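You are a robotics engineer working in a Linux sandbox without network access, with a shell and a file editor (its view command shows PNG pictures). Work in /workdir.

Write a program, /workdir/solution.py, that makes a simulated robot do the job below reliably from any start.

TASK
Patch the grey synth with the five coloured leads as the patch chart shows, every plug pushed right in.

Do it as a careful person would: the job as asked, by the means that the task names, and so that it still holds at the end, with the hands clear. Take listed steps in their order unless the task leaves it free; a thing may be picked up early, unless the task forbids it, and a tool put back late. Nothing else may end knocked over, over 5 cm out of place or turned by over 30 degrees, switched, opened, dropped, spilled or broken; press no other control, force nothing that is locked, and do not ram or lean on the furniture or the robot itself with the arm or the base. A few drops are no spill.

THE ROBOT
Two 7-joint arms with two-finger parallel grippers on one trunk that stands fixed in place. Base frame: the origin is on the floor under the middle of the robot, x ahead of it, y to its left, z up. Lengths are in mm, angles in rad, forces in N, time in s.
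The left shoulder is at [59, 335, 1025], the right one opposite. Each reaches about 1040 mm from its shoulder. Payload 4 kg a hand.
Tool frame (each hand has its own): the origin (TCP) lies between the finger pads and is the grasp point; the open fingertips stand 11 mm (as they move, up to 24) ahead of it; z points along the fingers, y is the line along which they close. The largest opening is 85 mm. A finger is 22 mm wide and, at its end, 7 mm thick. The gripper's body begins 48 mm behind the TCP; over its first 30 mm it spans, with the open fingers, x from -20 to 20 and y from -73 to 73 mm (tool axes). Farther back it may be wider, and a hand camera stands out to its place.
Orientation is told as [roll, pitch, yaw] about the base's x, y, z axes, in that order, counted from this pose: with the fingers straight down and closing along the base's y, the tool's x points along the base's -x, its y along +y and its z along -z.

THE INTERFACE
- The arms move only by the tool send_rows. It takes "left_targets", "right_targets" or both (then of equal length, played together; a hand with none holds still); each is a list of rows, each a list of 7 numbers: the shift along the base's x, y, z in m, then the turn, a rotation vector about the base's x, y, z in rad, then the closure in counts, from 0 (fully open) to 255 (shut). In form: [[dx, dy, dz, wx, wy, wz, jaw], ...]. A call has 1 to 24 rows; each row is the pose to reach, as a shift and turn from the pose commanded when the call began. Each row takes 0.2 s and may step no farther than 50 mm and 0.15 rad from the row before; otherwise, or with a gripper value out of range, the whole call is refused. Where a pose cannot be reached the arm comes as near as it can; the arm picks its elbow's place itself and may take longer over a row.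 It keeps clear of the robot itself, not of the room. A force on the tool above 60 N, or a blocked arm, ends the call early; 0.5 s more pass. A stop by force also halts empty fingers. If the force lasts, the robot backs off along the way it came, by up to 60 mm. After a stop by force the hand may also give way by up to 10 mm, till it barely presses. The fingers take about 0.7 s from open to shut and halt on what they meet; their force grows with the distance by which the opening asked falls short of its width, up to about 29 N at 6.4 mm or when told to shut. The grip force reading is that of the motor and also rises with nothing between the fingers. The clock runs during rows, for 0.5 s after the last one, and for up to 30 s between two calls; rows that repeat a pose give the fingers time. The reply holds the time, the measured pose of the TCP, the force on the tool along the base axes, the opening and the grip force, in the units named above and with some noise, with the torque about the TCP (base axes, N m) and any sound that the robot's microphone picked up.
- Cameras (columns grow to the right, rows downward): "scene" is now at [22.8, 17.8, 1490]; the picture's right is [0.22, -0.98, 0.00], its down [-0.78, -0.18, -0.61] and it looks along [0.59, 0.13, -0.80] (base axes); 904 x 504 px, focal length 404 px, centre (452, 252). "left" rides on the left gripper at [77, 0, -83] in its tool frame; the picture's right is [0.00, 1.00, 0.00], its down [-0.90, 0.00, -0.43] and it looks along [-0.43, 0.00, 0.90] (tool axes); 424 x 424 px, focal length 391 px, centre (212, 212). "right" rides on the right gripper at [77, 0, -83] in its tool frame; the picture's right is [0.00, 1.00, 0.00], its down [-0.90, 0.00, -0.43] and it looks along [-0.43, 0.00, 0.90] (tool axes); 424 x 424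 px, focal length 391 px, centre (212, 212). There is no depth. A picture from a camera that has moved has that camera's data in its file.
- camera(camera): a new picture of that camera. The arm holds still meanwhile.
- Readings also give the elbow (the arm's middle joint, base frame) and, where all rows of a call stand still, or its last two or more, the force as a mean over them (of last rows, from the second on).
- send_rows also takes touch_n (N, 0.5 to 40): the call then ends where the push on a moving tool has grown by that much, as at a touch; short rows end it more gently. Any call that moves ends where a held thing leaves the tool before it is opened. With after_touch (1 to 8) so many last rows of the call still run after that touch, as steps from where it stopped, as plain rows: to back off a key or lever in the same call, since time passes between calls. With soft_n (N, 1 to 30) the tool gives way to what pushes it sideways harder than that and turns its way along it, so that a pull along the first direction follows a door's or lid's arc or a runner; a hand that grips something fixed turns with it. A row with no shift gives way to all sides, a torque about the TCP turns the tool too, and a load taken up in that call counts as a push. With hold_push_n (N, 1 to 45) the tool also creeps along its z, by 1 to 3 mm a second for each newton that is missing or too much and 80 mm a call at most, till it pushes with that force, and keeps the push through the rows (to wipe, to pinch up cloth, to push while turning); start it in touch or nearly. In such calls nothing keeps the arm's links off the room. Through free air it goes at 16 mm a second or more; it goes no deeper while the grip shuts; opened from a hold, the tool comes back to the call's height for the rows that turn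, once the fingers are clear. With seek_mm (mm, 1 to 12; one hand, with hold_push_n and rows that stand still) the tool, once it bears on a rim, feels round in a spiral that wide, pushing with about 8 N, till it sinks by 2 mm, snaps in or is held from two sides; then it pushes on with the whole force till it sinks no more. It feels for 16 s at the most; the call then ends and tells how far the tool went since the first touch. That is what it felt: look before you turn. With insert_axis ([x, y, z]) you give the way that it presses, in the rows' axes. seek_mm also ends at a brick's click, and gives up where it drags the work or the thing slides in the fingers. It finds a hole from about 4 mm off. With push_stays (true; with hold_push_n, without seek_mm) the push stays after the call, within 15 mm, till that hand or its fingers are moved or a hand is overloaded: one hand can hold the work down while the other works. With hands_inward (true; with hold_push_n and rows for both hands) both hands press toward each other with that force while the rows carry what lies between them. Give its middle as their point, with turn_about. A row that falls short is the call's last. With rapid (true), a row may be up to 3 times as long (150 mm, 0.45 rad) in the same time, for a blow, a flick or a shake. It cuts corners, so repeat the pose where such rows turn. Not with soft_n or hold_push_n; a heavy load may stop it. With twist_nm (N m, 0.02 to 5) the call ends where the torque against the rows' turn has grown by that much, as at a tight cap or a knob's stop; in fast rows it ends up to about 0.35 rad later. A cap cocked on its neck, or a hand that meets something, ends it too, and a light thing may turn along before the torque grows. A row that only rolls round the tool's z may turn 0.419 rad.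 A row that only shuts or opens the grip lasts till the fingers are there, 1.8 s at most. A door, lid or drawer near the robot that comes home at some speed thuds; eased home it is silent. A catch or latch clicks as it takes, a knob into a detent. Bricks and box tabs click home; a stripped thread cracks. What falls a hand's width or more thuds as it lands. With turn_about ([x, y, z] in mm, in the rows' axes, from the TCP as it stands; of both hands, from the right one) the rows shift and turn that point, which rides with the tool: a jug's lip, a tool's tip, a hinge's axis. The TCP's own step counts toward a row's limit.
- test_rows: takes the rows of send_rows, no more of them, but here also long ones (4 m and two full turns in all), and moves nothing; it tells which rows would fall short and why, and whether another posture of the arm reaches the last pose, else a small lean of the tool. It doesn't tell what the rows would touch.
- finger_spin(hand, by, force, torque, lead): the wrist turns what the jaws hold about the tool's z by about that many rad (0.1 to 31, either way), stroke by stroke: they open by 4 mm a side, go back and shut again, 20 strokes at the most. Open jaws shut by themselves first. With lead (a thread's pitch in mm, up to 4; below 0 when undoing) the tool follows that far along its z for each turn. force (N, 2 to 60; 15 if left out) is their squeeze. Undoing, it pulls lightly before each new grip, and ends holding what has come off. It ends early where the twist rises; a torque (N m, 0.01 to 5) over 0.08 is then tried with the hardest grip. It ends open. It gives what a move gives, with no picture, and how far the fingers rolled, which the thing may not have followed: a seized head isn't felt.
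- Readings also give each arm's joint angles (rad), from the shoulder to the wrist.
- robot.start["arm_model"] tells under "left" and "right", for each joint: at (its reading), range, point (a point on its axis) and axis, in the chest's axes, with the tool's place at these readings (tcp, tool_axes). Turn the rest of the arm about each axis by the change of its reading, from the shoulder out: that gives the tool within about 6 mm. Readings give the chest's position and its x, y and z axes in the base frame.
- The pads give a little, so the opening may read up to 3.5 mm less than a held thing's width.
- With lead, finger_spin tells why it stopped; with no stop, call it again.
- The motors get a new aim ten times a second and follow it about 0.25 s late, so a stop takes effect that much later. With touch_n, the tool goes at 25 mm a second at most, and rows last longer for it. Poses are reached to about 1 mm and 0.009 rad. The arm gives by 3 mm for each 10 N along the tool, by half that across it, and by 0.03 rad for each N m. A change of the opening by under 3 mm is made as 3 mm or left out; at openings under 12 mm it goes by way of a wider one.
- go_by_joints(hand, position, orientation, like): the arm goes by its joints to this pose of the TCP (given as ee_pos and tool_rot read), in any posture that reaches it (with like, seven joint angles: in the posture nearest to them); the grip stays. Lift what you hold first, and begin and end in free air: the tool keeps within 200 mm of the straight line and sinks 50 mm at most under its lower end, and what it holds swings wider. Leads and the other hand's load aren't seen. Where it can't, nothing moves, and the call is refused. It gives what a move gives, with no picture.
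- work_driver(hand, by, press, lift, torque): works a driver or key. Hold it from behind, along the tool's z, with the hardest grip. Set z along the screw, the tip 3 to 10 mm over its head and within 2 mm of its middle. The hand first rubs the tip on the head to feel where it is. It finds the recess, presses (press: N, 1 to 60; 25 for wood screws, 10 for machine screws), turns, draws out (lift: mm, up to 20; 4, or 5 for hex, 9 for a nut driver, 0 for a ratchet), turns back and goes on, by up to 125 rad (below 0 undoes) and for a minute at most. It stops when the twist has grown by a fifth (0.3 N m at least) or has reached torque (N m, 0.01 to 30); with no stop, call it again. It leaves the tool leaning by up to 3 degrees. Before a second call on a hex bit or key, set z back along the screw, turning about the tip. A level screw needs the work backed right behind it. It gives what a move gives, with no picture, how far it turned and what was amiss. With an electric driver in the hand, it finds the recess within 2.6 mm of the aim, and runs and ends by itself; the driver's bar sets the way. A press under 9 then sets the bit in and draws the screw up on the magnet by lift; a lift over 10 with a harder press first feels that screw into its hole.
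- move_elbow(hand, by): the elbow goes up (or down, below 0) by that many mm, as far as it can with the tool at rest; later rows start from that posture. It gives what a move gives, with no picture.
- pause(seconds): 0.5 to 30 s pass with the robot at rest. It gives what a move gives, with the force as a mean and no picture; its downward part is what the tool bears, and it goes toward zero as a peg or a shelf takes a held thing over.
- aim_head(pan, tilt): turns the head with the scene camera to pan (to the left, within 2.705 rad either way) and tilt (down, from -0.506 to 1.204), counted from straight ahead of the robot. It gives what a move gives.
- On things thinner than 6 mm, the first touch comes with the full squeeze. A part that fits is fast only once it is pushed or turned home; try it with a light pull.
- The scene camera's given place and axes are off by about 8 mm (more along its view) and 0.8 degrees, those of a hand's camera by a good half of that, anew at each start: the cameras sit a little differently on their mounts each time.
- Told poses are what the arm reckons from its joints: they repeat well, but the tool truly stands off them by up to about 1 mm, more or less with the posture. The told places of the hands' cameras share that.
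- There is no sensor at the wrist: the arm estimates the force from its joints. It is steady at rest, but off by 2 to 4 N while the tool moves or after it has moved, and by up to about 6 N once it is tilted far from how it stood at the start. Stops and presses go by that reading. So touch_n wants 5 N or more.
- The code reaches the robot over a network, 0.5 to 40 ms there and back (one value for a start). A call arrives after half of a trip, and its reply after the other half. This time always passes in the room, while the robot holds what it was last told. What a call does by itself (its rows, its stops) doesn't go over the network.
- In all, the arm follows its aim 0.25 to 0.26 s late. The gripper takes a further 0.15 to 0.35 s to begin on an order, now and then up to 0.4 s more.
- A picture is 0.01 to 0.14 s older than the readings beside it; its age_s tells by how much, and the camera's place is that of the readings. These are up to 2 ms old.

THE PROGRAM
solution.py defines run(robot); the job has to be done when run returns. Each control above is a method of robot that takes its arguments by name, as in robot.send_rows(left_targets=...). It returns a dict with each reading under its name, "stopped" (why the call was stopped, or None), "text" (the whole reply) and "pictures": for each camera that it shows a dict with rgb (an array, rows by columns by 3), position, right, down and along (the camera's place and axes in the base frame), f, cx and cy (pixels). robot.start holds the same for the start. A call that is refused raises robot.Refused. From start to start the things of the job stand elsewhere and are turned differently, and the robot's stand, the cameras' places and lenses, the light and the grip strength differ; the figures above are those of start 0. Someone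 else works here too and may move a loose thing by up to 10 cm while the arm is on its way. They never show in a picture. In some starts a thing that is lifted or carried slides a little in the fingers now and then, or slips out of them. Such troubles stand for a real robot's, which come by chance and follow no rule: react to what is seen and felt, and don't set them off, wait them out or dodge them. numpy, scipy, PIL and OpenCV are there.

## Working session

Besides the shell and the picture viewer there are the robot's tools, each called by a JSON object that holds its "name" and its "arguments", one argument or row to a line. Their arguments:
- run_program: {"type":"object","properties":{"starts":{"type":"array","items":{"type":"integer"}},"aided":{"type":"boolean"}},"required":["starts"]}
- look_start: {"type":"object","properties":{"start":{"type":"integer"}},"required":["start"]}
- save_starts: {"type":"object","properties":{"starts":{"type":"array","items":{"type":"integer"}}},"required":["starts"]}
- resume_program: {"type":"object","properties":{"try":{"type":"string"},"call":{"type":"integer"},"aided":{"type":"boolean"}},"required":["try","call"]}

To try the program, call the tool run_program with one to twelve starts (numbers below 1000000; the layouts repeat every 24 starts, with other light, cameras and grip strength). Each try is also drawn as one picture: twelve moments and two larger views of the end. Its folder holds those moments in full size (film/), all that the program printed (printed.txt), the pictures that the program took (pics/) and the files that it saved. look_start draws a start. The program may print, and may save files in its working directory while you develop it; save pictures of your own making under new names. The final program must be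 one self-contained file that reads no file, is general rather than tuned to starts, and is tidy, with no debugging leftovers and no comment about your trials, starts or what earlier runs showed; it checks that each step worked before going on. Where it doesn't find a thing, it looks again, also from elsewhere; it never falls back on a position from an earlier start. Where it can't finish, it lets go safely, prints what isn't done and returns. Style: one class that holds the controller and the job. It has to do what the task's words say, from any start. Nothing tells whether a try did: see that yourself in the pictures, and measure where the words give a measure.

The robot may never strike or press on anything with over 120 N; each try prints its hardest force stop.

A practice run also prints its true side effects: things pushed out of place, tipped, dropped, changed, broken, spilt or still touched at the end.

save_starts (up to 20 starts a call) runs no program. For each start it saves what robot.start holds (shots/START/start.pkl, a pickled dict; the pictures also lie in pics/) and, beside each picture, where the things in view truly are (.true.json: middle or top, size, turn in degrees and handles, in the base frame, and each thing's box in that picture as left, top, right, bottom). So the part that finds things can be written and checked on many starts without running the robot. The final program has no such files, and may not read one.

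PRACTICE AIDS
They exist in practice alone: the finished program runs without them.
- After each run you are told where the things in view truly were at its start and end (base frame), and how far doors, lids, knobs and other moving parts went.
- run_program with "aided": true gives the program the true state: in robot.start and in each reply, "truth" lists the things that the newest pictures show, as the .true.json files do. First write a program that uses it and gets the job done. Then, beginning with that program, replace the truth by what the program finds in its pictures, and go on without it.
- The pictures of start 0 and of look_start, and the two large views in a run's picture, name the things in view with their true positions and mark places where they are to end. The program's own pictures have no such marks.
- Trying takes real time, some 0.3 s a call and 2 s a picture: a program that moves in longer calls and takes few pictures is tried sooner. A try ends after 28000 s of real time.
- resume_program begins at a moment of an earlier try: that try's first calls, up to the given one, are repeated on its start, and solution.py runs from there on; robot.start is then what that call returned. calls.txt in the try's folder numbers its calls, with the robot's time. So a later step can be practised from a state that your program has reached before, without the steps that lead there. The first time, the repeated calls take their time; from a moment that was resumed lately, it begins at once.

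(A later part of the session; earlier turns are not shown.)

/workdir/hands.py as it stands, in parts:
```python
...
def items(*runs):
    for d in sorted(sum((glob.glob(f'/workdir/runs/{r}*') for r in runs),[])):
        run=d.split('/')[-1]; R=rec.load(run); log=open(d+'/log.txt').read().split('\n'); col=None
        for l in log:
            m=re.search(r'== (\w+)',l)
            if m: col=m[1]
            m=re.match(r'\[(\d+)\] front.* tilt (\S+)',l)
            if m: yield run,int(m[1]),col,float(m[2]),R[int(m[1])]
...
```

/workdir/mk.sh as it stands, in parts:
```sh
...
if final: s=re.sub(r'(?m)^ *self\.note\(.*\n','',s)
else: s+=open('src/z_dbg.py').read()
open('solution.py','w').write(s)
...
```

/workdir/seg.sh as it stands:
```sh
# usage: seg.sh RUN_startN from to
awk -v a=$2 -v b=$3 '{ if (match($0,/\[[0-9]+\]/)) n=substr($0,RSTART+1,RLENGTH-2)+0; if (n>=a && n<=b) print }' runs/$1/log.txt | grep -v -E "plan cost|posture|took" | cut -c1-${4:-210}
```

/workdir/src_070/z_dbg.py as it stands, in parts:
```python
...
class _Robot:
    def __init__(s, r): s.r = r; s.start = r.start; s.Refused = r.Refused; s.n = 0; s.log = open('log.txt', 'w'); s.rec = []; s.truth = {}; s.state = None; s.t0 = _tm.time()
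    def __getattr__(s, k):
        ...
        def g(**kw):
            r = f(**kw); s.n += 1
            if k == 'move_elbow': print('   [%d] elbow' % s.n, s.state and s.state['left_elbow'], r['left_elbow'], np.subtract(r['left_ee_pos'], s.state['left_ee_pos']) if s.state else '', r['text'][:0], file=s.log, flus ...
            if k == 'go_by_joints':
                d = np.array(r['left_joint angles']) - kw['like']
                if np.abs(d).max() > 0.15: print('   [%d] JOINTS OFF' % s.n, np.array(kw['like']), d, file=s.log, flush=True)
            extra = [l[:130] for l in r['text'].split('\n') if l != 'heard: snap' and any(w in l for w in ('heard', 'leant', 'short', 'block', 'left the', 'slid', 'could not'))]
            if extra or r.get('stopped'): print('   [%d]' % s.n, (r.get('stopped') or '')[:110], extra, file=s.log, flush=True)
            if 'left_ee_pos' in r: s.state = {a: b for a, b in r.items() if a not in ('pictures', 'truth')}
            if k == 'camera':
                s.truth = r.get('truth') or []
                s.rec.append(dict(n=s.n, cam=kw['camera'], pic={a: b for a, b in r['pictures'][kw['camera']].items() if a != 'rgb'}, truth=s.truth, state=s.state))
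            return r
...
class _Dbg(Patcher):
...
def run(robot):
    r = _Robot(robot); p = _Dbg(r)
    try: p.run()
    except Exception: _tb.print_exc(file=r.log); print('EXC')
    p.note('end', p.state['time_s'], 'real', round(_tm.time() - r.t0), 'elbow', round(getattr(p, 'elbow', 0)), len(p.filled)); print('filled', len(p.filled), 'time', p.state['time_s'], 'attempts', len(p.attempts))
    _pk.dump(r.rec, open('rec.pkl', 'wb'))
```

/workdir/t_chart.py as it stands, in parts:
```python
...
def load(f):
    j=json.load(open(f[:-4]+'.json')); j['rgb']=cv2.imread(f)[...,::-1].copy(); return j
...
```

View /tmp/l071.png

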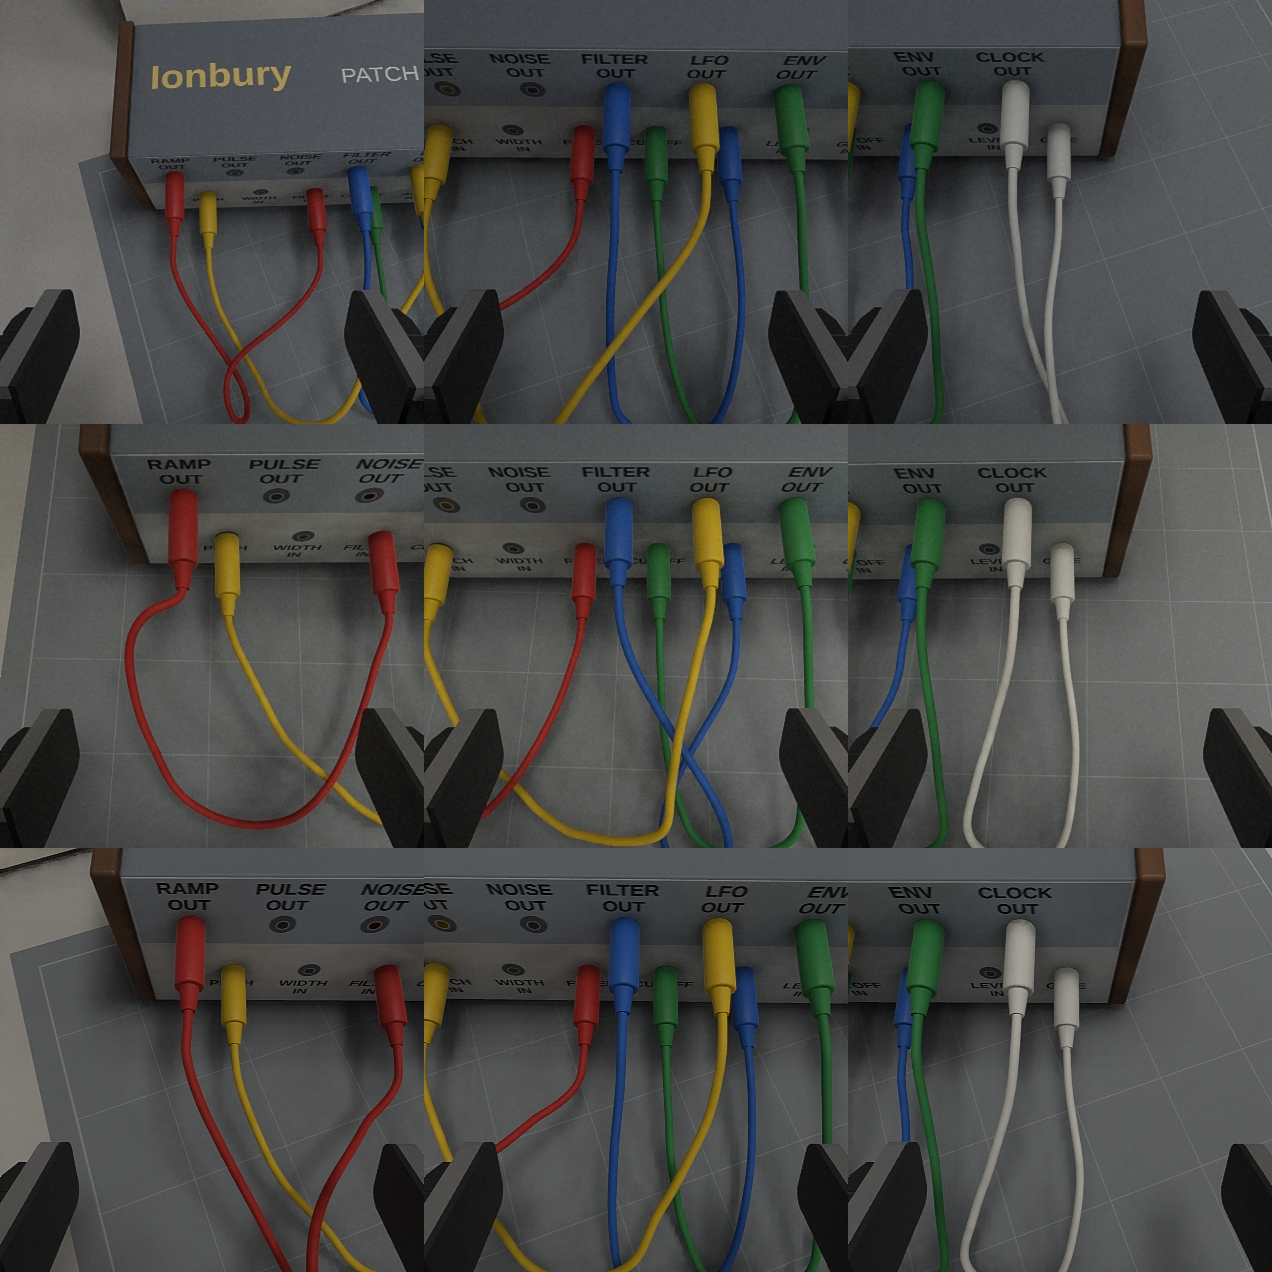

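View /workdir/runs/071_start816023/film.png

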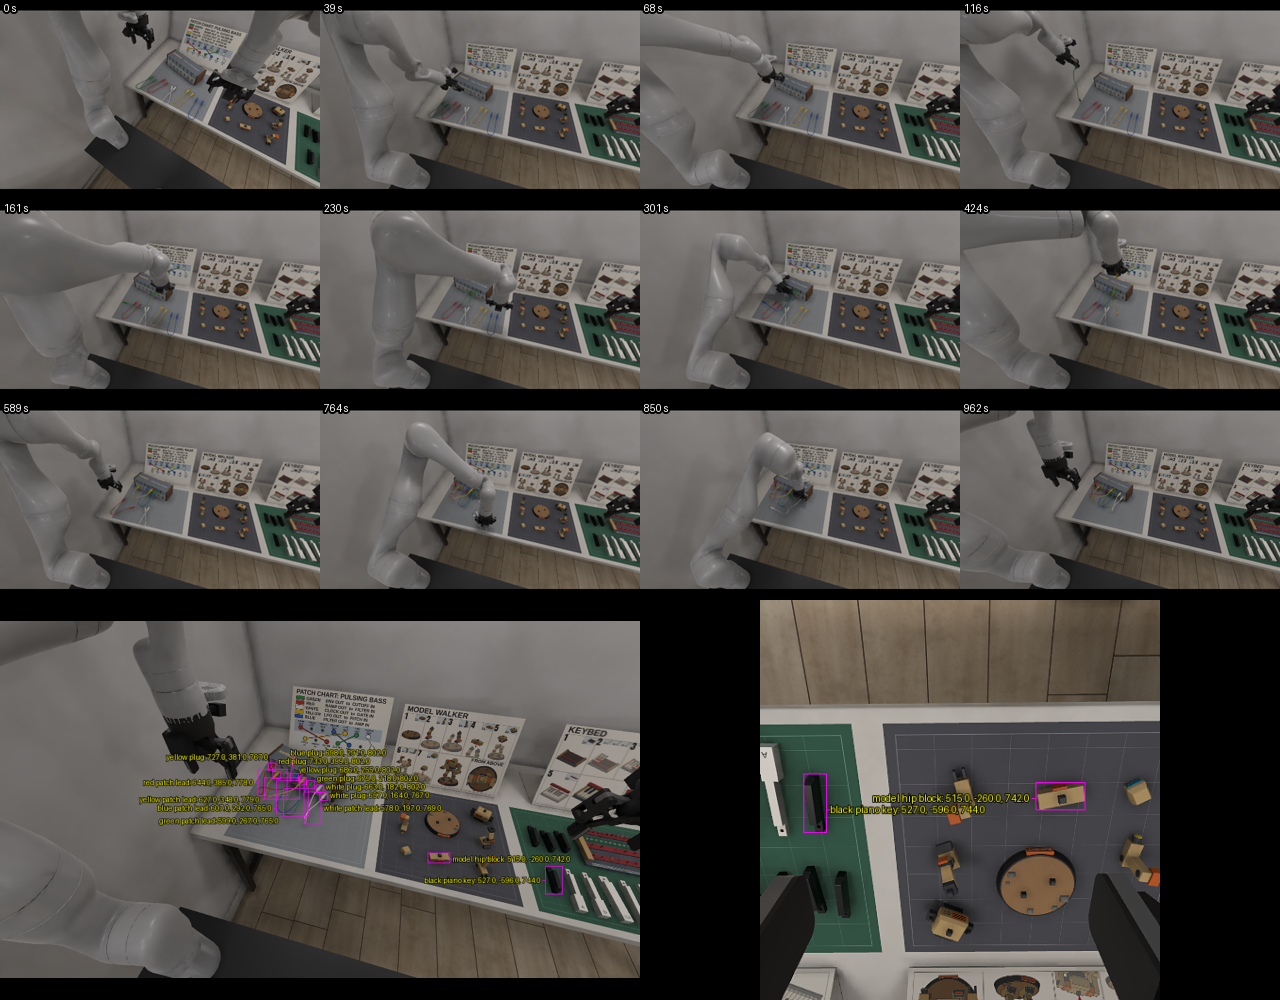

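```bash
cd /workdir; python3 - <<'E'
import json,glob,numpy as np
for run in ('071_start816023','071_start816016'):
    print(run)
    calls=[l.split() for l in open(f'runs/{run}/calls.txt')]
    cams=[c for c in calls if c[3].startswith('camera')]
    fs=sorted(glob.glob(f'runs/{run}/pics/*.json'))
    fs=[f for f in fs if not f.split('/')[-1].startswith('000')]
    print(len(cams),len(fs))
    out=[]
    for c,f in zip(cams,fs):
        j=json.load(open(f)); p=j.get('position') or j.get('pos')
        a=np.array(j['along']); r=np.array(j['right'])
        out.append(f"{c[0]}:{f.split('/')[-1][:3]} {np.round(p).astype(int).tolist()} y{np.arctan2(r[0],-r[1]):.2f}")
    print(' | '.join(out))
E
awk '{printf "%s:%s:%s ", $1,$2,substr($4,1,2)} END{print ""}' runs/071_start816016/calls.txt | fold -w 200 | tail -32
```

```text
071_start816023
68 68
7:010 [26, 21, 1496] y0.25 | 9:012 [546, 337, 1151] y-0.31 | 12:016 [623, 378, 945] y-0.16 | 16:021 [602, 311, 945] y-0.66 | 20:026 [601, 311, 945] y0.34 | 23:030 [579, 245, 945] y-0.16 | 26:033 [638, 188, 1160] y-0.01 | 28:036 [564, 124, 1101] y-0.00 | 30:039 [593, 314, 1100] y0.00 | 33:043 [680, 485, 1100] y0.00 | 36:047 [535, 412, 960] y-0.39 | 49:066 [634, 230, 958] y-0.31 | 67:088 [565, 123, 1101] y0.00 | 69:090 [593, 314, 1100] y-0.00 | 71:092 [680, 485, 1101] y-0.00 | 73:095 [562, 431, 960] y1.43 | 82:105 [652, 287, 957] y-0.31 | 99:125 [680, 486, 1100] y-0.01 | 101:127 [593, 315, 1101] y0.00 | 103:129 [564, 123, 1100] y0.00 | 106:133 [537, 23, 960] y-0.00 | 121:151 [640, 250, 958] y-0.31 | 139:171 [680, 485, 1100] y-0.01 | 141:173 [594, 314, 1100] y0.00 | 143:175 [564, 124, 1100] y0.00 | 145:178 [565, 440, 960] y1.25 | 155:189 [658, 305, 958] y-0.31 | 172:207 [680, 484, 1100] y-0.01 | 174:209 [594, 315, 1100] y0.00 | 176:211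 [564, 125, 1100] y-0.00 | 179:214 [579, 150, 960] y-0.22 | 195:233 [647, 268, 958] y-0.31 | 210:249 [565, 124, 1101] y-0.00 | 212:251 [594, 314, 1100] y-0.00 | 214:253 [680, 486, 1100] y-0.00 | 216:255 [564, 436, 960] y1.30 | 226:266 [687, 395, 957] y-0.32 | 244:285 [681, 485, 1100] y-0.01 | 246:287 [593, 315, 1102] y0.00 | 248:289 [564, 124, 1100] y-0.00 | 250:291 [533, 374, 960] y-0.42 | 266:308 [680, 485, 1101] y0.00 | 268:310 [594, 315, 1100] y0.00 | 270:312 [565, 123, 1100] y-0.00 | 273:316 [585, 458, 960] y0.00 | 288:332 [664, 322, 957] y-0.31 | 306:351 [680, 485, 1100] y0.00 | 308:353 [593, 315, 1101] y-0.00 | 310:355 [565, 124, 1100] y-0.00 | 312:357 [590, 440, 961] y1.58 | 322:368 [692, 413, 957] y-0.31 | 340:387 [680, 485, 1100] y-0.00 | 342:389 [593, 314, 1100] y0.00 | 344:391 [564, 125, 1101] y-0.00 | 347:394 [451, 224, 960] y0.31 | 363:411 [565, 125, 1101] y0.00 | 365:413 [594, 314, 1100] y-0.00 | 368:416 [679, 484, 1100] y-0.00 | 370:418 [530, 169, 961] y0.52 | 385:434 [616, 178, 958] y-0.31 | 405:455 [563, 124, 1100] y-0.00 | 407:457 [594, 314, 1100] y-0.00 | 409:459 [680, 485, 1100] y-0.00 | 411:461 [530, 355, 961] y1.34 | 422:473 [622, 195, 957] y-0.31 | 441:492 [638, 398, 1023] y-0.33 | 444:495 [603, 312, 945] y-0.31 | 448:500 [565, 192, 946] y-0.32
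071_start816016
77 77
7:010 [26, 21, 1496] y0.25 | 10:014 [451, 151, 1151] y0.03 | 12:016 [516, 209, 946] y0.01 | 15:020 [498, 140, 945] y-0.49 | 19:025 [498, 139, 946] y0.52 | 22:029 [500, 69, 945] y0.01 | 25:032 [566, 89, 1160] y-0.00 | 27:035 [524, -48, 1100] y-0.00 | 29:037 [490, 143, 1100] y-0.00 | 31:039 [514, 334, 1101] y0.01 | 33:042 [520, 95, 960] y-0.04 | 48:063 [557, 20, 957] y0.03 | 66:085 [525, -48, 1100] y0.00 | 68:087 [490, 142, 1101] y0.00 | 70:089 [514, 333, 1100] y-0.00 | 72:092 [424, 175, 960] y1.70 | 83:105 [555, 40, 958] y0.02 | 102:127 [524, -46, 1100] y0.00 | 104:129 [489, 141, 1100] y0.00 | 106:131 [515, 334, 1101] y-0.01 | 109:135 [659, 379, 961] y0.00 | 124:154 [553, 134, 957] y0.03 | 141:172 [525, -47, 1100] y-0.00 | 143:175 [490, 141, 1100] y-0.00 | 145:177 [514, 333, 1100] y-0.00 | 148:180 [431, -23, 961] y-1.65 | 158:191 [555, 77, 956] y0.02 | 177:212 [526, -47, 1100] y-0.00 | 179:214 [490, 144, 1101] y0.00 | 181:216 [514, 332, 1101] y0.00 | 184:220 [525, -80, 961] y0.58 | 202:239 [554, 98, 957] y0.02 | 229:268 [524, -47, 1100] y-0.00 | 231:270 [490, 143, 1101] y-0.00 | 233:273 [514, 333, 1100] y-0.00 | 236:276 [431, -61, 961] y-1.60 | 247:288 [552, 154, 957] y0.03 | 265:307 [515, 333, 1100] y0.00 | 267:309 [489, 142, 1101] y-0.00 | 270:312 [525, -47, 1101] y-0.00 | 273:315 [621, -59, 961] y0.55 | 288:332 [549, 249, 958] y0.03 | 308:353 [513, 334, 1100] y0.00 | 310:355 [491, 143, 1100] y-0.00 | 312:357 [524, -48, 1101] y-0.00 | 315:360 [426, 78, 960] y-1.65 | 325:371 [554, 115, 957] y0.02 | 344:391 [525, -47, 1101] y-0.00 | 346:393 [489, 142, 1101] y-0.00 | 348:395 [514, 333, 1100] y-0.00 | 351:398 [524, 216, 961] y-0.51 | 367:415 [515, 332, 1100] y-0.01 | 369:417 [490, 143, 1101] y-0.00 | 372:420 [525, -46, 1100] y-0.00 | 375:423 [525, 214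, 960] y-0.43 | 388:437 [554, 173, 957] y0.02 | 414:464 [552, 173, 957] y0.03 | 429:480 [517, 253, 946] y0.03 | 433:484 [500, 141, 946] y0.03 | 437:488 [504, 17, 946] y0.03 | 440:491 [525, -46, 1101] y-0.00 | 442:493 [489, 142, 1101] y-0.00 | 445:497 [516, 333, 1100] y0.00 | 447:499 [433, 86, 961] y-1.16 | 464:516 [525, -46, 1101] y-0.00 | 466:518 [489, 142, 1100] y-0.00 | 468:520 [515, 334, 1100] y-0.00 | 471:523 [402, -16, 960] y-1.42 | 487:540 [554, 173, 957] y0.02 | 508:562 [516, 333, 1100] y0.00 | 510:564 [489, 142, 1101] y-0.01 | 513:567 [525, -47, 1100] y0.00 | 516:570 [506, 328, 960] y2.34 | 525:580 [551, 268, 958] y0.03 | 545:600 [516, 254, 946] y0.02 | 549:604 [499, 142, 946] y0.03 | 553:609 [503, 18, 946] y0.02
158.7:ca 73:160.8:se 74:163.1:se 75:164.1:se 76:165.0:se 77:166.7:se 78:168.0:se 79:168.9:se 80:173.4:se 81:180.7:se 82:181.6:se 83:181.6:ca 84:184.0:se 85:186.1:se 86:187.6:se 87:188.5:se 88:189.4:se
 89:191.4:se 90:192.9:se 91:197.0:se 92:198.3:se 93:202.3:se 94:203.6:se 95:207.5:se 96:208.8:se 97:210.2:se 98:211.3:se 99:212.2:se 100:213.7:se 101:215.9:se 102:215.9:ca 103:218.3:se 104:218.3:ca 10
5:220.8:se 106:220.8:ca 107:225.7:go 108:227.4:se 109:227.4:ca 110:229.9:se 111:232.4:se 112:233.3:se 113:235.1:se 114:236.4:se 115:237.3:se 116:241.8:se 117:253.1:se 118:256.2:se 119:268.5:se 120:274
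.7:se 121:277.9:se 122:284.0:se 123:290.9:se 124:290.9:ca 125:293.3:se 126:296.8:se 127:298.3:se 128:299.2:se 129:300.1:se 130:302.1:se 131:303.6:se 132:307.5:se 133:308.9:se 134:312.8:se 135:314.1:se
 136:315.4:se 137:317.1:se 138:318.1:se 139:320.0:se 140:322.3:se 141:322.4:ca 142:324.7:se 143:324.7:ca 144:327.3:se 145:327.3:ca 146:331.5:go 147:333.2:se 148:333.2:ca 149:335.1:se 150:337.4:se 151:
338.3:se 152:339.2:se 153:341.0:se 154:342.3:se 155:343.2:se 156:347.7:se 157:354.1:se 158:354.1:ca 159:356.5:se 160:358.5:se 161:360.0:se 162:361.0:se 163:361.9:se 164:363.8:se 165:365.3:se 166:369.3
:se 167:370.6:se 168:374.5:se 169:375.8:se 170:379.8:se 171:380.9:se 172:382.2:se 173:383.1:se 174:384.6:se 175:387.6:go 176:389.2:se 177:389.2:ca 178:391.6:se 179:391.6:ca 180:394.1:se 181:394.1:ca 1
82:399.9:go 183:401.7:se 184:401.7:ca 185:403.8:se 186:406.1:se 187:407.1:se 188:408.0:se 189:409.7:se 190:411.0:se 191:412.0:se 192:416.1:se 193:417.4:go 194:418.5:go 195:419.6:go 196:430.9:se 197:43
1.8:se 198:434.3:se 199:437.5:se 200:443.6:se 201:450.4:se 202:450.4:ca 203:451.8:go 204:452.9:go 205:454.1:go 206:455.3:go 207:456.4:go 208:457.6:go 209:458.8:go 210:459.9:go 211:462.9:se 212:466.3:s
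e 213:467.9:se 214:468.8:se 215:469.7:se 216:471.6:se 217:473.2:se 218:477.1:se 219:478.4:se 220:482.4:se 221:483.7:se 222:487.6:se 223:488.7:se 224:490.9:se 225:491.8:se 226:494.2:se 227:498.2:go 228
:499.7:se 229:499.7:ca 230:502.1:se 231:502.1:ca 232:504.6:se 233:504.6:ca 234:509.6:go 235:511.3:se 236:511.3:ca 237:513.0:se 238:515.3:se 239:516.2:se 240:517.2:se 241:518.9:se 242:520.2:se 243:521.
1:se 244:525.6:se 245:534.0:se 246:536.4:se 247:536.4:ca 248:538.8:se 249:540.9:se 250:542.4:se 251:543.3:se 252:544.2:se 253:546.2:se 254:547.7:se 255:551.6:se 256:552.9:se 257:556.9:se 258:558.2:se 
259:562.1:se 260:563.2:se 261:565.4:se 262:566.3:se 263:567.8:se 264:570.2:se 265:570.2:ca 266:572.7:se 267:572.8:ca 268:576.4:go 269:578.0:se 270:578.0:ca 271:581.1:go 272:582.8:se 273:582.8:ca 274:5
84.7:se 275:587.1:se 276:588.0:se 277:588.9:se 278:590.6:se 279:592.0:se 280:592.9:se 281:597.0:se 282:608.5:se 283:610.5:se 284:615.4:se 285:618.6:se 286:624.7:se 287:631.5:se 288:631.5:ca 289:632.8:
go 290:635.1:se 291:638.5:se 292:640.1:se 293:641.0:se 294:641.9:se 295:643.9:se 296:645.4:se 297:649.3:se 298:650.6:se 299:654.5:se 300:655.9:se 301:659.8:se 302:660.9:se 303:663.1:se 304:664.0:se 30
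5:665.9:se 306:668.8:go 307:670.3:se 308:670.3:ca 309:672.8:se 310:672.8:ca 311:675.2:se 312:675.2:ca 313:683.8:go 314:685.5:se 315:685.5:ca 316:687.6:se 317:690.0:se 318:690.9:se 319:691.8:se 320:693
.5:se 321:694.9:se 322:695.8:se 323:700.3:se 324:705.2:se 325:705.3:ca 326:707.7:se 327:709.8:se 328:711.3:se 329:712.2:se 330:713.1:se 331:715.1:se 332:716.6:se 333:720.5:se 334:721.8:se 335:725.8:se
 336:727.1:se 337:731.0:se 338:732.1:se 339:734.3:se 340:735.2:se 341:736.7:se 342:740.4:go 343:742.0:se 344:742.0:ca 345:744.3:se 346:744.4:ca 347:746.9:se 348:746.9:ca 349:750.6:go 350:752.3:se 351:
752.4:ca 352:754.3:se 353:756.6:se 354:757.5:se 355:758.5:se 356:760.2:se 357:761.5:se 358:762.4:se 359:766.7:se 360:770.4:se 361:773.1:se 362:774.8:se 363:776.1:se 364:777.0:se 365:779.1:se 366:781.7
:se 367:781.7:ca 368:784.2:se 369:784.2:ca 370:786.8:go 371:788.3:se 372:788.3:ca 373:795.4:go 374:797.1:se 375:797.1:ca 376:799.2:se 377:801.6:se 378:803.3:se 379:804.8:se 380:805.8:se 381:810.1:se 3
82:821.3:se 383:822.2:se 384:832.0:se 385:835.2:se 386:841.3:se 387:848.1:se 388:848.1:ca 389:849.4:go 390:850.6:go 391:851.9:go 392:853.0:go 393:855.9:se 394:859.3:se 395:860.9:se 396:861.8:se 397:86
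2.7:se 398:864.6:se 399:866.1:se 400:870.1:se 401:871.4:se 402:875.3:se 403:876.6:se 404:880.6:se 405:881.9:se 406:885.8:se 407:887.1:se 408:891.1:se 409:892.4:se 410:896.3:se 411:897.9:se 412:900.6:s
e 413:904.3:se 414:904.3:ca 415:905.5:go 416:906.7:go 417:909.5:se 418:912.0:se 419:913.9:se 420:915.5:se 421:919.2:se 422:922.4:se 423:923.5:se 424:924.8:se 425:925.7:se 426:927.7:se 427:931.3:go 428
:933.0:se 429:933.1:ca 430:934.6:se 431:938.9:go 432:940.7:se 433:940.7:ca 434:942.4:se 435:944.3:go 436:946.0:se 437:946.0:ca 438:948.0:se 439:950.0:se 440:950.1:ca 441:952.4:se 442:952.5:ca 443:959.
8:go 444:961.3:se 445:961.3:ca 446:966.2:se 447:966.2:ca 448:968.4:se 449:971.1:se 450:972.0:se 451:973.0:se 452:974.7:se 453:975.8:se 454:977.8:se 455:978.7:se 456:979.9:se 457:980.8:se 458:985.7:se 
459:987.0:se 460:987.9:se 461:989.9:se 462:995.3:go 463:996.9:se 464:996.9:ca 465:999.2:se 466:999.3:ca 467:1001.8:se 468:1001.8:ca 469:1006.4:go 470:1008.1:se 471:1008.1:ca 472:1010.3:se 473:1012.6:s
e 474:1013.5:se 475:1014.5:se 476:1016.2:se 477:1017.5:se 478:1018.4:se 479:1022.6:se 480:1032.5:se 481:1034.9:se 482:1047.0:se 483:1050.9:se 484:1054.1:se 485:1059.2:se 486:1065.3:se 487:1065.3:ca 48
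8:1066.5:go 489:1067.7:go 490:1070.6:se 491:1074.0:se 492:1075.6:se 493:1076.5:se 494:1077.4:se 495:1079.3:se 496:1080.9:se 497:1084.8:se 498:1086.1:se 499:1090.0:se 500:1091.4:se 501:1095.3:se 502:10
96.6:se 503:1097.9:se 504:1099.1:se 505:1100.0:se 506:1102.3:se 507:1104.5:se 508:1104.5:ca 509:1107.0:se 510:1107.0:ca 511:1110.2:go 512:1111.7:se 513:1111.7:ca 514:1116.4:go 515:1118.1:se 516:1118.1
:ca 517:1120.2:se 518:1122.6:se 519:1124.3:se 520:1125.6:se 521:1126.6:se 522:1131.1:se 523:1135.9:se 524:1136.7:se 525:1136.7:ca 526:1139.0:se 527:1141.1:se 528:1142.6:se 529:1143.5:se 530:1144.5:se 
531:1146.4:se 532:1147.9:se 533:1151.8:se 534:1153.2:se 535:1157.1:se 536:1158.4:se 537:1162.3:se 538:1163.7:se 539:1165.0:se 540:1166.3:se 541:1167.2:se 542:1168.8:se 543:1172.2:go 544:1173.9:se 545:
1174.0:ca 546:1175.5:se 547:1179.4:go 548:1181.2:se 549:1181.2:ca 550:1182.7:se 551:1184.5:go 552:1186.2:se 553:1186.2:ca 554:1188.4:se 555:1195.8:go 556:1197.4:se 
```

```bash
cd /workdir; python3 - <<'E'
s=open('src/z_dbg.py').read()
s=s.replace("""            if 'left_ee_pos' in r: s.state =""","""            if 'leant' in r['text']: print('   [%d] TEXT' % s.n, k, r['text'].replace('\\n', ' / '), file=s.log, flush=True)
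            if 'left_ee_pos' in r: s.all.append(dict(n=s.n, k=k, kw=kw, wall=getattr(s.p, 'wall', 0), **{a: b for a, b in r.items() if a not in ('pictures', 'truth')}))
            if 'left_ee_pos' in r: s.state =""")
s=s.replace("s.rec = []; s.truth","s.rec = []; s.all = []; s.p = None; s.truth")
s=s.replace("r = _Robot(robot); p = _Dbg(r)\n","r = _Robot(robot); p = r.p = _Dbg(r)\n")
s=s.replace("    _pk.dump(r.rec, open('rec.pkl', 'wb'))","    _pk.dump(r.rec, open('rec.pkl', 'wb')); _pk.dump(dict(all=r.all, model=robot.start.get('arm_model')), open('all.pkl', 'wb'))")
open('src/z_dbg.py','w').write(s)
E
sh mk.sh; grep -c "self.note" solution.py
```

```text
29
```

{"name": "run_program", "arguments": {
  "starts": [816023,816016],
  "aided": false
}}

```text
start 816023: the program ran to its end; ended at 1069 s after 499 calls; force stops 0; side effects: none; picture: runs/072_start816023/film.png
truly, at the start (base frame, mm): green patch lead middle [467.0, 465.0, 733.0]; green plug middle [558.0, 448.0, 736.0], turned -114.0 degrees; green plug middle [542.0, 409.0, 736.0], turned -114.0 degrees; red patch lead middle [487.0, 371.0, 733.0]; red plug middle [579.0, 354.0, 736.0], turned -114.0 degrees; red plug middle [562.0, 316.0, 736.0], turned -114.0 degrees; white patch lead middle [464.0, 246.0, 736.0]; white plug middle [549.0, 263.0, 737.0], turned 107.0 degrees; white plug middle [555.0, 244.0, 736.0], turned 83.0 degrees; yellow patch lead middle [491.0, 156.0, 733.0]; yellow plug middle [586.0, 149.0, 736.0], turned -102.0 degrees; yellow plug middle [572.0, 110.0, 736.0], turned -109.0 degrees; blue patch lead middle [454.0, 45.0, 733.0]; blue plug middle [546.0, 65.0, 736.0], turned -91.0 degrees; blue plug middle [545.0, 23.0, 736.0], turned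 -91.0 degrees; model head middle [511.0, -156.0, 740.0], turned -60.0 degrees
truly, at the end (base frame, mm): green patch lead middle [599.0, 267.0, 765.0]; green plug middle [692.0, 273.0, 767.0], turned -108.0 degrees; green plug middle [675.0, 218.0, 802.0], turned -108.0 degrees; red patch lead middle [645.0, 385.0, 778.0]; red plug middle [733.0, 399.0, 802.0], turned -105.0 degrees; white patch lead middle [582.0, 206.0, 764.0]; white plug middle [657.0, 164.0, 767.0], turned 72.0 degrees; white plug middle [663.0, 182.0, 802.0], turned 72.0 degrees; yellow patch lead middle [628.0, 348.0, 780.0]; yellow plug middle [686.0, 255.0, 802.0], turned -108.0 degrees; yellow plug middle [727.0, 381.0, 767.0], turned 72.0 degrees; blue patch lead middle [607.0, 292.0, 765.0]; blue plug middle [698.0, 291.0, 802.0], turned -108.0 degrees; blue plug middle [681.0, 237.0, 767.0], turned -108.0 degrees; model hip block middle [515.0, -260.0, 742.0], turned -78.0 degrees; black piano key middle [527.0, -596.0, 744.0], turned -93.0 degrees
filled 10 time 1068.5 attempts 14

start 816016: the program ran to its end; ended at 1062 s after 504 calls; force stops 0; side effects: none; picture: runs/072_start816016/film.png
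truly, at the start (base frame, mm): green patch lead middle [573.0, 385.0, 733.0]; green plug middle [666.0, 374.0, 736.0], turned -109.0 degrees; green plug middle [653.0, 335.0, 736.0], turned -109.0 degrees; red patch lead middle [462.0, 271.0, 733.0]; red plug middle [553.0, 245.0, 736.0], turned -119.0 degrees; red plug middle [532.0, 208.0, 736.0], turned -119.0 degrees; white patch lead middle [438.0, 120.0, 733.0]; white plug middle [530.0, 136.0, 736.0], turned -93.0 degrees; white plug middle [529.0, 94.0, 736.0], turned -93.0 degrees; yellow patch lead middle [561.0, -124.0, 733.0]; yellow plug middle [627.0, -58.0, 736.0], turned -58.0 degrees; yellow plug middle [650.0, -93.0, 736.0], turned -58.0 degrees; blue patch lead middle [467.0, -146.0, 733.0]; blue plug middle [531.0, -78.0, 736.0], turned -56.0 degrees; blue plug middle [554.0, -113.0, 736.0], turned -57.0 degrees; lamp arm middle [558.0, -238.0, 759.0], turned -100.0 degrees
truly, at the end (base frame, mm): green patch lead middle [513.0, 98.0, 762.0]; green plug middle [598.0, 133.0, 767.0], turned -89.0 degrees; green plug middle [600.0, 76.0, 802.0], turned -88.0 degrees; red patch lead middle [513.0, 223.0, 783.0]; red plug middle [597.0, 171.0, 767.0], turned -89.0 degrees; red plug middle [595.0, 266.0, 802.0], turned 91.0 degrees; white patch lead middle [514.0, 32.0, 764.0]; white plug middle [601.0, 38.0, 802.0], turned -89.0 degrees; white plug middle [601.0, 19.0, 767.0], turned -88.0 degrees; yellow patch lead middle [512.0, 184.0, 793.0]; yellow plug middle [594.0, 247.0, 767.0], turned -88.0 degrees; yellow plug middle [598.0, 114.0, 802.0], turned -89.0 degrees; blue patch lead middle [513.0, 121.0, 770.0]; blue plug middle [599.0, 96.0, 767.0], turned -89.0 degrees; blue plug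 middle [598.0, 152.0, 802.0], turned -88.0 degrees; model hip block middle [465.0, -360.0, 742.0], turned -78.0 degrees
The hand was held up on its way.
The hand was held up on its way.
filled 10 time 1062.4 attempts 13
```

```bash
cd /workdir; cp final_070.py solution.py; grep -nE "leant|TEXT|NOT ARR|MISPRED|RETRACE|JOINTS OFF|held|push|stop" runs/072_start816016/log.txt | cut -c1-260 | head -40; echo; grep -nE "leant|TEXT|NOT ARR|MISPRED|RETRACE|JOINTS OFF|held" runs/072_start816023/log.txt | cut -c1-260 | head -30; diff <(cut -d' ' -f1,4 runs/071_start816023/calls.txt) <(cut -d' ' -f1,4 runs/072_start816023/calls.txt) | head -5; head -8 runs/072_start816023/log.txt | cut -c1-220
```

```text
4:   [4] JOINTS OFF [-1.   -0.02 -0.93  1.63 -0.01  1.52  0.07] [ 0.33 -0.01  0.32  0.01 -0.   -0.   -0.  ]
8:   [8] JOINTS OFF [ 1.05  0.01  0.24  2.2   1.06  0.64 -1.64] [-0.27  0.01 -0.28 -0.01  0.    0.   -0.  ]
17:[30]    MISPREDICTED [-0.44  0.07 -0.44  2.14  0.07  0.42 -0.06] [-0.74  0.1  -0.77  2.14  0.17  0.41 -0.14]
27:[53]  push 12.0 [ 8.89  1.36 -0.64] [-3.8  0.3 -0.9] 
28:[54]  push 12.0 [ 9.27  1.41 -0.6 ] [-1.8 -0.4 -2.5] 
29:[55]  push 16.0 [10.05  1.47 -0.71] [-6.5  0.7 -1.1] 
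30:[56]  push 16.0 [10.65  1.31 -0.91] [-6.7 -0.1 -1.7] 
31:[57]  push 19.5 [10.81  1.38 -0.94] [-10.5   1.3  -0.3] 
32:[58]  push 19.5 [14.84  1.37 -0.74] [-3.5 -0.5 -2.9] SNAP
33:[59]  push 22.0 [14.75  1.44 -0.88] [-7.2  0.1 -1.5] 
34:[68]    MISPREDICTED [-0.16  0.06 -0.15  2.15  0.01  0.42  0.  ] [-0.56  0.08 -0.58  2.14  0.12  0.41 -0.1 ]
43:[89]  push 12.0 [ 9.43  1.17 -0.82] [-4.9 -1.1 -2.3] 
44:[90]  push 12.0 [10.35  1.5  -0.9 ] [-4.  -1.3 -3.9] 
45:[91]  push 16.0 [11.17  1.44 -0.75] [-9.4 -0.3 -1.3] 
46:[92]  push 16.0 [11.96  1.28 -0.88] [-6.3 -1.4 -2.2] 
47:[93]  push 19.5 [16.28  1.33 -0.94] [-6.6  0.3 -1.7] SNAP
48:[94]  push 19.5 [16.28  1.21 -0.95] [-6.  -2.2 -2.5] 
49:[95]  push 22.0 [16.31  1.22 -0.95] [-8.8 -2.  -2.8] 
50:[104]    MISPREDICTED [-0.37  0.07 -0.37  2.14  0.06  0.42 -0.04] [-0.7   0.09 -0.73  2.13  0.17  0.42 -0.15]
61:[131]  push 12.0 [ 8.68  1.33 -0.27] [-7.1  2.8  0.6] 
62:[132]  push 12.0 [ 9.15  1.44 -0.2 ] [-5.6  2.  -0.6] 
63:[133]  push 16.0 [ 9.53  1.2  -0.41] [-10.8   1.8   1.2] 
64:[134]  push 16.0 [14.02  1.26 -0.07] [-4.3  2.4 -1.4] SNAP
65:[135]  push 19.5 [14.01  1.27 -0.15] [-9.1  2.5 -0.1] 
66:[144]    MISPREDICTED [-0.11  0.06 -0.1   2.15 -0.    0.42  0.01] [-0.51  0.08 -0.52  2.14  0.11  0.42 -0.09]
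77:[165]  push 12.0 [ 8.62  1.64 -0.21] [-5.6 -1.6 -3. ] 
78:[166]  push 12.0 [ 9.28  1.2  -0.24] [-3.4 -1.4 -1.5] 
79:[167]  push 16.0 [10.14  1.54 -0.55] [-8.9 -0.7  0.9] 
80:[168]  push 16.0 [13.08  1.3  -0.54] [-4.9 -2.5 -2.1] SNAP
81:[169]  push 19.5 [14.54  1.52 -0.65] [-8.8 -2.4 -1.9] 
82:[170]  push 19.5 [14.62  1.48 -0.41] [-5.3 -1.  -1.5] 
84:[180]    MISPREDICTED [ 0.3   0.05  0.33  2.16 -0.07  0.42  0.08] [-0.06  0.06 -0.04  2.14 -0.03  0.43  0.04]
97:[216]  push 12.0 [ 9.1   0.74 -1.26] [-5.9  0.3  1.2] 
98:[217]  push 12.0 [10.05  0.79 -1.4 ] [-4.9  0.   0.7] 
99:[218]  push 16.0 [10.36  0.78 -1.47] [-10.3   1.6   2.2] 
100:[219]  push 16.0 [14.6   0.91 -1.28] [-3.8  0.2 -1. ] SNAP
101:[220]  push 19.5 [14.72  0.98 -1.29] [-8.1  0.6  0.7] 
112:[251]  push 12.0 [ 9.48  1.38 -0.27] [-8.7  1.   1.6] 
113:[252]  push 12.0 [ 9.93  1.34 -0.34] [-5.5  0.9  0.7] 
114:[253]  push 16.0 [10.48  1.33  0.06] [-10.6   1.    2.5] 

4:   [4] JOINTS OFF [-1.   -0.02 -0.93  1.63 -0.01  1.52  0.07] [ 0.25 -0.    0.24  0.    0.    0.   -0.01]
16:[27]    MISPREDICTED [ 0.37  0.3  -0.25  1.84 -2.53 -0.64  2.12] [ 0.08  0.36 -0.63  1.84 -2.32 -0.73  1.96]
207:   [498] JOINTS OFF [-0.05 -0.03 -0.01  1.65 -0.    1.52  0.04] [-0.16  0.   -0.15 -0.   -0.   -0.    0.01]
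49c49
< 49 camera
---
> 49 send_rows
51,52c51,52
[2] swing True 8.5 [ 0.41  0.    0.01  1.57  0.    1.57 -2.67] [ 0.52 -0.    0.12  1.57 -0.    1.57 -2.67] [ 348.4   206.3  1136.2     2.27    0.     -0.  ] [62.1, 334.9, 1446.0]
[3] swing True 15.9 [ 0.3  0.3  0.   1.7  0.   1.  -0.3] [ 0.29  0.33 -0.01  1.58  0.06  1.08 -0.33] [ 519.7   200.3  1010.      0.01    0.      0.15] [193.1, 296.0, 1421.8]
[3]    posture 44 -> 57
   [4] JOINTS OFF [-1.   -0.02 -0.93  1.63 -0.01  1.52  0.07] [ 0.25 -0.    0.24  0.    0.    0.   -0.01]
[4] swing True 19.9 [-1.   -0.02 -0.93  1.63 -0.01  1.52  0.07] [-0.75 -0.02 -0.68  1.64 -0.01  1.52  0.07] [ 359.8  340.2 1119.8    0.    -0.    -0. ] [46.0, 326.9, 1445.0]
[7] head [719.   284.    -0.31] 1.73
[9] far [706.   277.    -0.31] 14
[9]    posture -45 -> 60
```

```bash
cd /workdir; sh seg.sh 072_start816016 345 470 200; echo ------; sh seg.sh 072_start816023 400 500 200 | tail -32
```

```text
[345]    MISPREDICTED [ 0.3   0.05  0.33  2.16 -0.07  0.42  0.08] [-0.08  0.06 -0.07  2.15 -0.01  0.41  0.03]
[346] loose R(-67, 76, -30) R(-103, 55, -30)
[346] == red 9 (-67, 76, -30) room 20 landing [-223.  105.  360.]
[349] close [((-67, 75, -29), 0.94, 20), ((-103, 54, -31), 0.81, 0)] 1
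[354] down [-0.14 -0.33 -0.24  0.01  0.   -0.  ] [ 0.5 -0.7  0. ]
[356] shut 12.0
   [358] stopped in row 6 (left hand): the force on the tool changed by as much as was asked; the commanded pose now li []
[358]    NOT ARRIVED [ 508.49  196.08 1090.      0.      0.      0.5 ] [547.11 197.6  888.16  -0.36   0.     0.42] [ 0.47  0.34  0.32  2.1  -0.52  0.35  0.62] [187.1, 271.0, 1422.0]
[358]    stalled [ 3.9 -1.1 -5.5] 12.0
[366]    MISPREDICTED [ 1.01  0.14  0.42  2.06  0.45  0.56 -0.94] [ 1.36  0.16  0.82  2.08  0.32  0.53 -0.81]
[370] loose R(-68, 75, -25) R(-100, 56, -21)
[370] == red 9 (-68, 75, -25) room 24 landing [166. 105. 360.]
[373] close [((-68, 75, -25), 0.97, 22), ((-101, 54, -22), 0.79, 0)] 1
[378] down [ 0.64 -0.55  0.06  0.    0.   -0.  ] [ 0.1  0.  -0.1]
[380] shut 12.0
   [382] stopped in row 6 (left hand): the force on the tool changed by as much as was asked; the commanded pose now li []
[382]    NOT ARRIVED [ 508.41  198.71 1090.      0.      0.      0.5 ] [545.73 199.6  890.57  -0.3   -0.     0.41] [ 0.67  0.35  0.56  2.11 -0.64  0.39  0.68] [178.1, 243.8, 1418.9]
[382]    stalled [ 2.2 -1.9 -0.4] 12.0
[390]    MISPREDICTED [ 1.26  0.15  0.71  2.07  0.35  0.54 -0.84] [ 1.56  0.21  1.09  2.08  0.14  0.52 -0.64]
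[394] loose R(-66, 71, -22) R(-99, 56, -16)
[394] == red lay
[397] pinch at (-123, 122, -26) (-117, 109, -26) 0.0
[402] down [-0.9   0.6   0.   -0.01 -0.    0.  ] [0.8 1.  1.3]
[405] tow 2.8 [-117.  109.] [-117.  109.] [-120.  118.] [-231.  120.]
[414]    MISPREDICTED [ 0.96  0.14  0.36  2.06  0.46  0.56 -0.96] [ 1.32  0.15  0.79  2.08  0.32  0.53 -0.81]
[418] loose R(-102, 103, -50) R(-204, 66, -15)
[418] == red 9 (-204, 66, -15) room 88 landing [-222.   45.  360.]
[421] close [((-102, 103, -50), 0.96, 4), ((-205, 66, -15), 1.0, 89)] 1
[426] down [-0.2   0.08 -0.34 -0.    0.   -0.  ] [ 0.8 -0.2  0.7]
[428] shut 12.0
[436]    follow [ 0.31  0.13 -0.05] [0.46 0.09 0.18 0.28]
[436]    elbow 48 -> -46 3
[445]  probe 0.0 0.0 0.26 [ 4.38  1.03 -1.13] [-4.5 -1.1 -0.5] roll -0.52
[446]  push 12.0 [ 8.31  1.16 -1.21] [-6.5 -0.2 -0.2] 
[447]  push 12.0 [ 9.17  0.76 -1.2 ] [-4.6  0.4 -1.1] 
[448]  push 16.0 [ 9.46  0.75 -1.27] [-9.4  1.2 -0.6] 
[449]  push 16.0 [14.03  0.84 -0.98] [-2.6 -1.1 -1.7] SNAP
[450]  push 19.5 [14.15  0.75 -1.01] [-8.5  0.3  0.4] 
[461] loose R(-183, 145, 82)
[461] == red 0 (-183, 145, 82) room 89 landing None
[464] close [((-183, 146, 82), 1.0, 90)] 1
[467] down [ 0.25  0.38 -0.14  0.   -0.    0.  ] [-0.5  0.4 -0.1]
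[469] shut 12.0
------
[402] tow 2.5 [289.  55.] [289.  55.] [298.  58.] [260. 187.]
[414] loose W(180, 123, 55) W(224, 59, 44)
[414] == white 13 (224, 59, 44) room 71 landing [-70. 105. 360.]
[416] close [((180, 123, 55), 0.99, 69), ((224, 60, 45), 1.0, 71)] 1
[421] down [ 0.06 -0.12  0.26  0.01  0.    0.  ] [-0.4 -1.1  3.6]
[423] shut 12.1
[432]    follow [-0.97 -0.19 -0.1 ] [0.13 0.12 0.05]
[438]  probe 0.0 0.0 0.26 [ 4.24  0.87 -0.55] [-5.2  2.5  0.1] roll 0.0
[439]  push 12.0 [ 8.44  0.92 -0.32] [-7.2  4.2  0.6] 
[440]  push 12.0 [ 9.18  0.72 -0.34] [-5.5  1.8 -0.8] 
[441]  push 16.0 [ 9.6   0.84 -0.39] [-9.8  3.6 -0.3] 
[442]  push 16.0 [13.54  0.88 -0.95] [-3.8  1.3 -3.1] SNAP
[443]  push 19.5 [14.17  0.88 -0.82] [-8.8  2.6 -1.2] 
[444]  push 19.5 [14.19  0.86 -0.58] [-8.9  3.1  0.1] 
[455] loose W(-48, 184, 99)
[455] == white 6 (-48, 184, 99) room 34 landing None
[457] close [((-46, 185, 98), 1.0, 45)] 1
[462] down [-0.44  0.52  0.66  0.    0.   -0.  ] [ 0.8 -1.6 -0.3]
[464] shut 12.1
[468]    follow [ 0.12  0.03 -0.08] [0.1  0.12]
[468]    elbow -51 -> -56 2
[476]  probe 0.0 0.0 0.26 [ 4.71  1.22 -0.3 ] [-3.7  1.6  0.1] roll 0.0
[477]  push 12.0 [ 8.76  0.96 -0.1 ] [-5.   2.8 -0.2] 
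[478]  push 12.0 [ 9.51  0.85 -0.27] [-1.5  1.   0.2] 
[479]  push 16.0 [10.04  0.84 -0.34] [-8.4  3.1  1.7] 
[480]  push 16.0 [13.52  0.83 -0.74] [-2.8 -0.5 -0.4] SNAP
[481]  push 19.5 [14.56  0.91 -0.94] [-8.6  2.4  0.4] 
[482]  push 19.5 [14.79  0.78 -0.57] [-6.7  2.1  2.1] 
[496]    follow [ 0.66 -0.19  0.01] [0.2  0.38 0.36 0.62 0.43 0.09]
[496] inspect g5:0.0 g10:0.2 b11:0.2 b3:0.2 y4:0.2 y7:0.0 r9:0.2 r0:0.0 w13:0.2 w6:0.0
   [498] JOINTS OFF [-0.05 -0.03 -0.01  1.65 -0.    1.52  0.04] [-0.16  0.   -0.15 -0.   -0.   -0.    0.01]
[499] end 1068.5 real 1392 elbow -114 10
```

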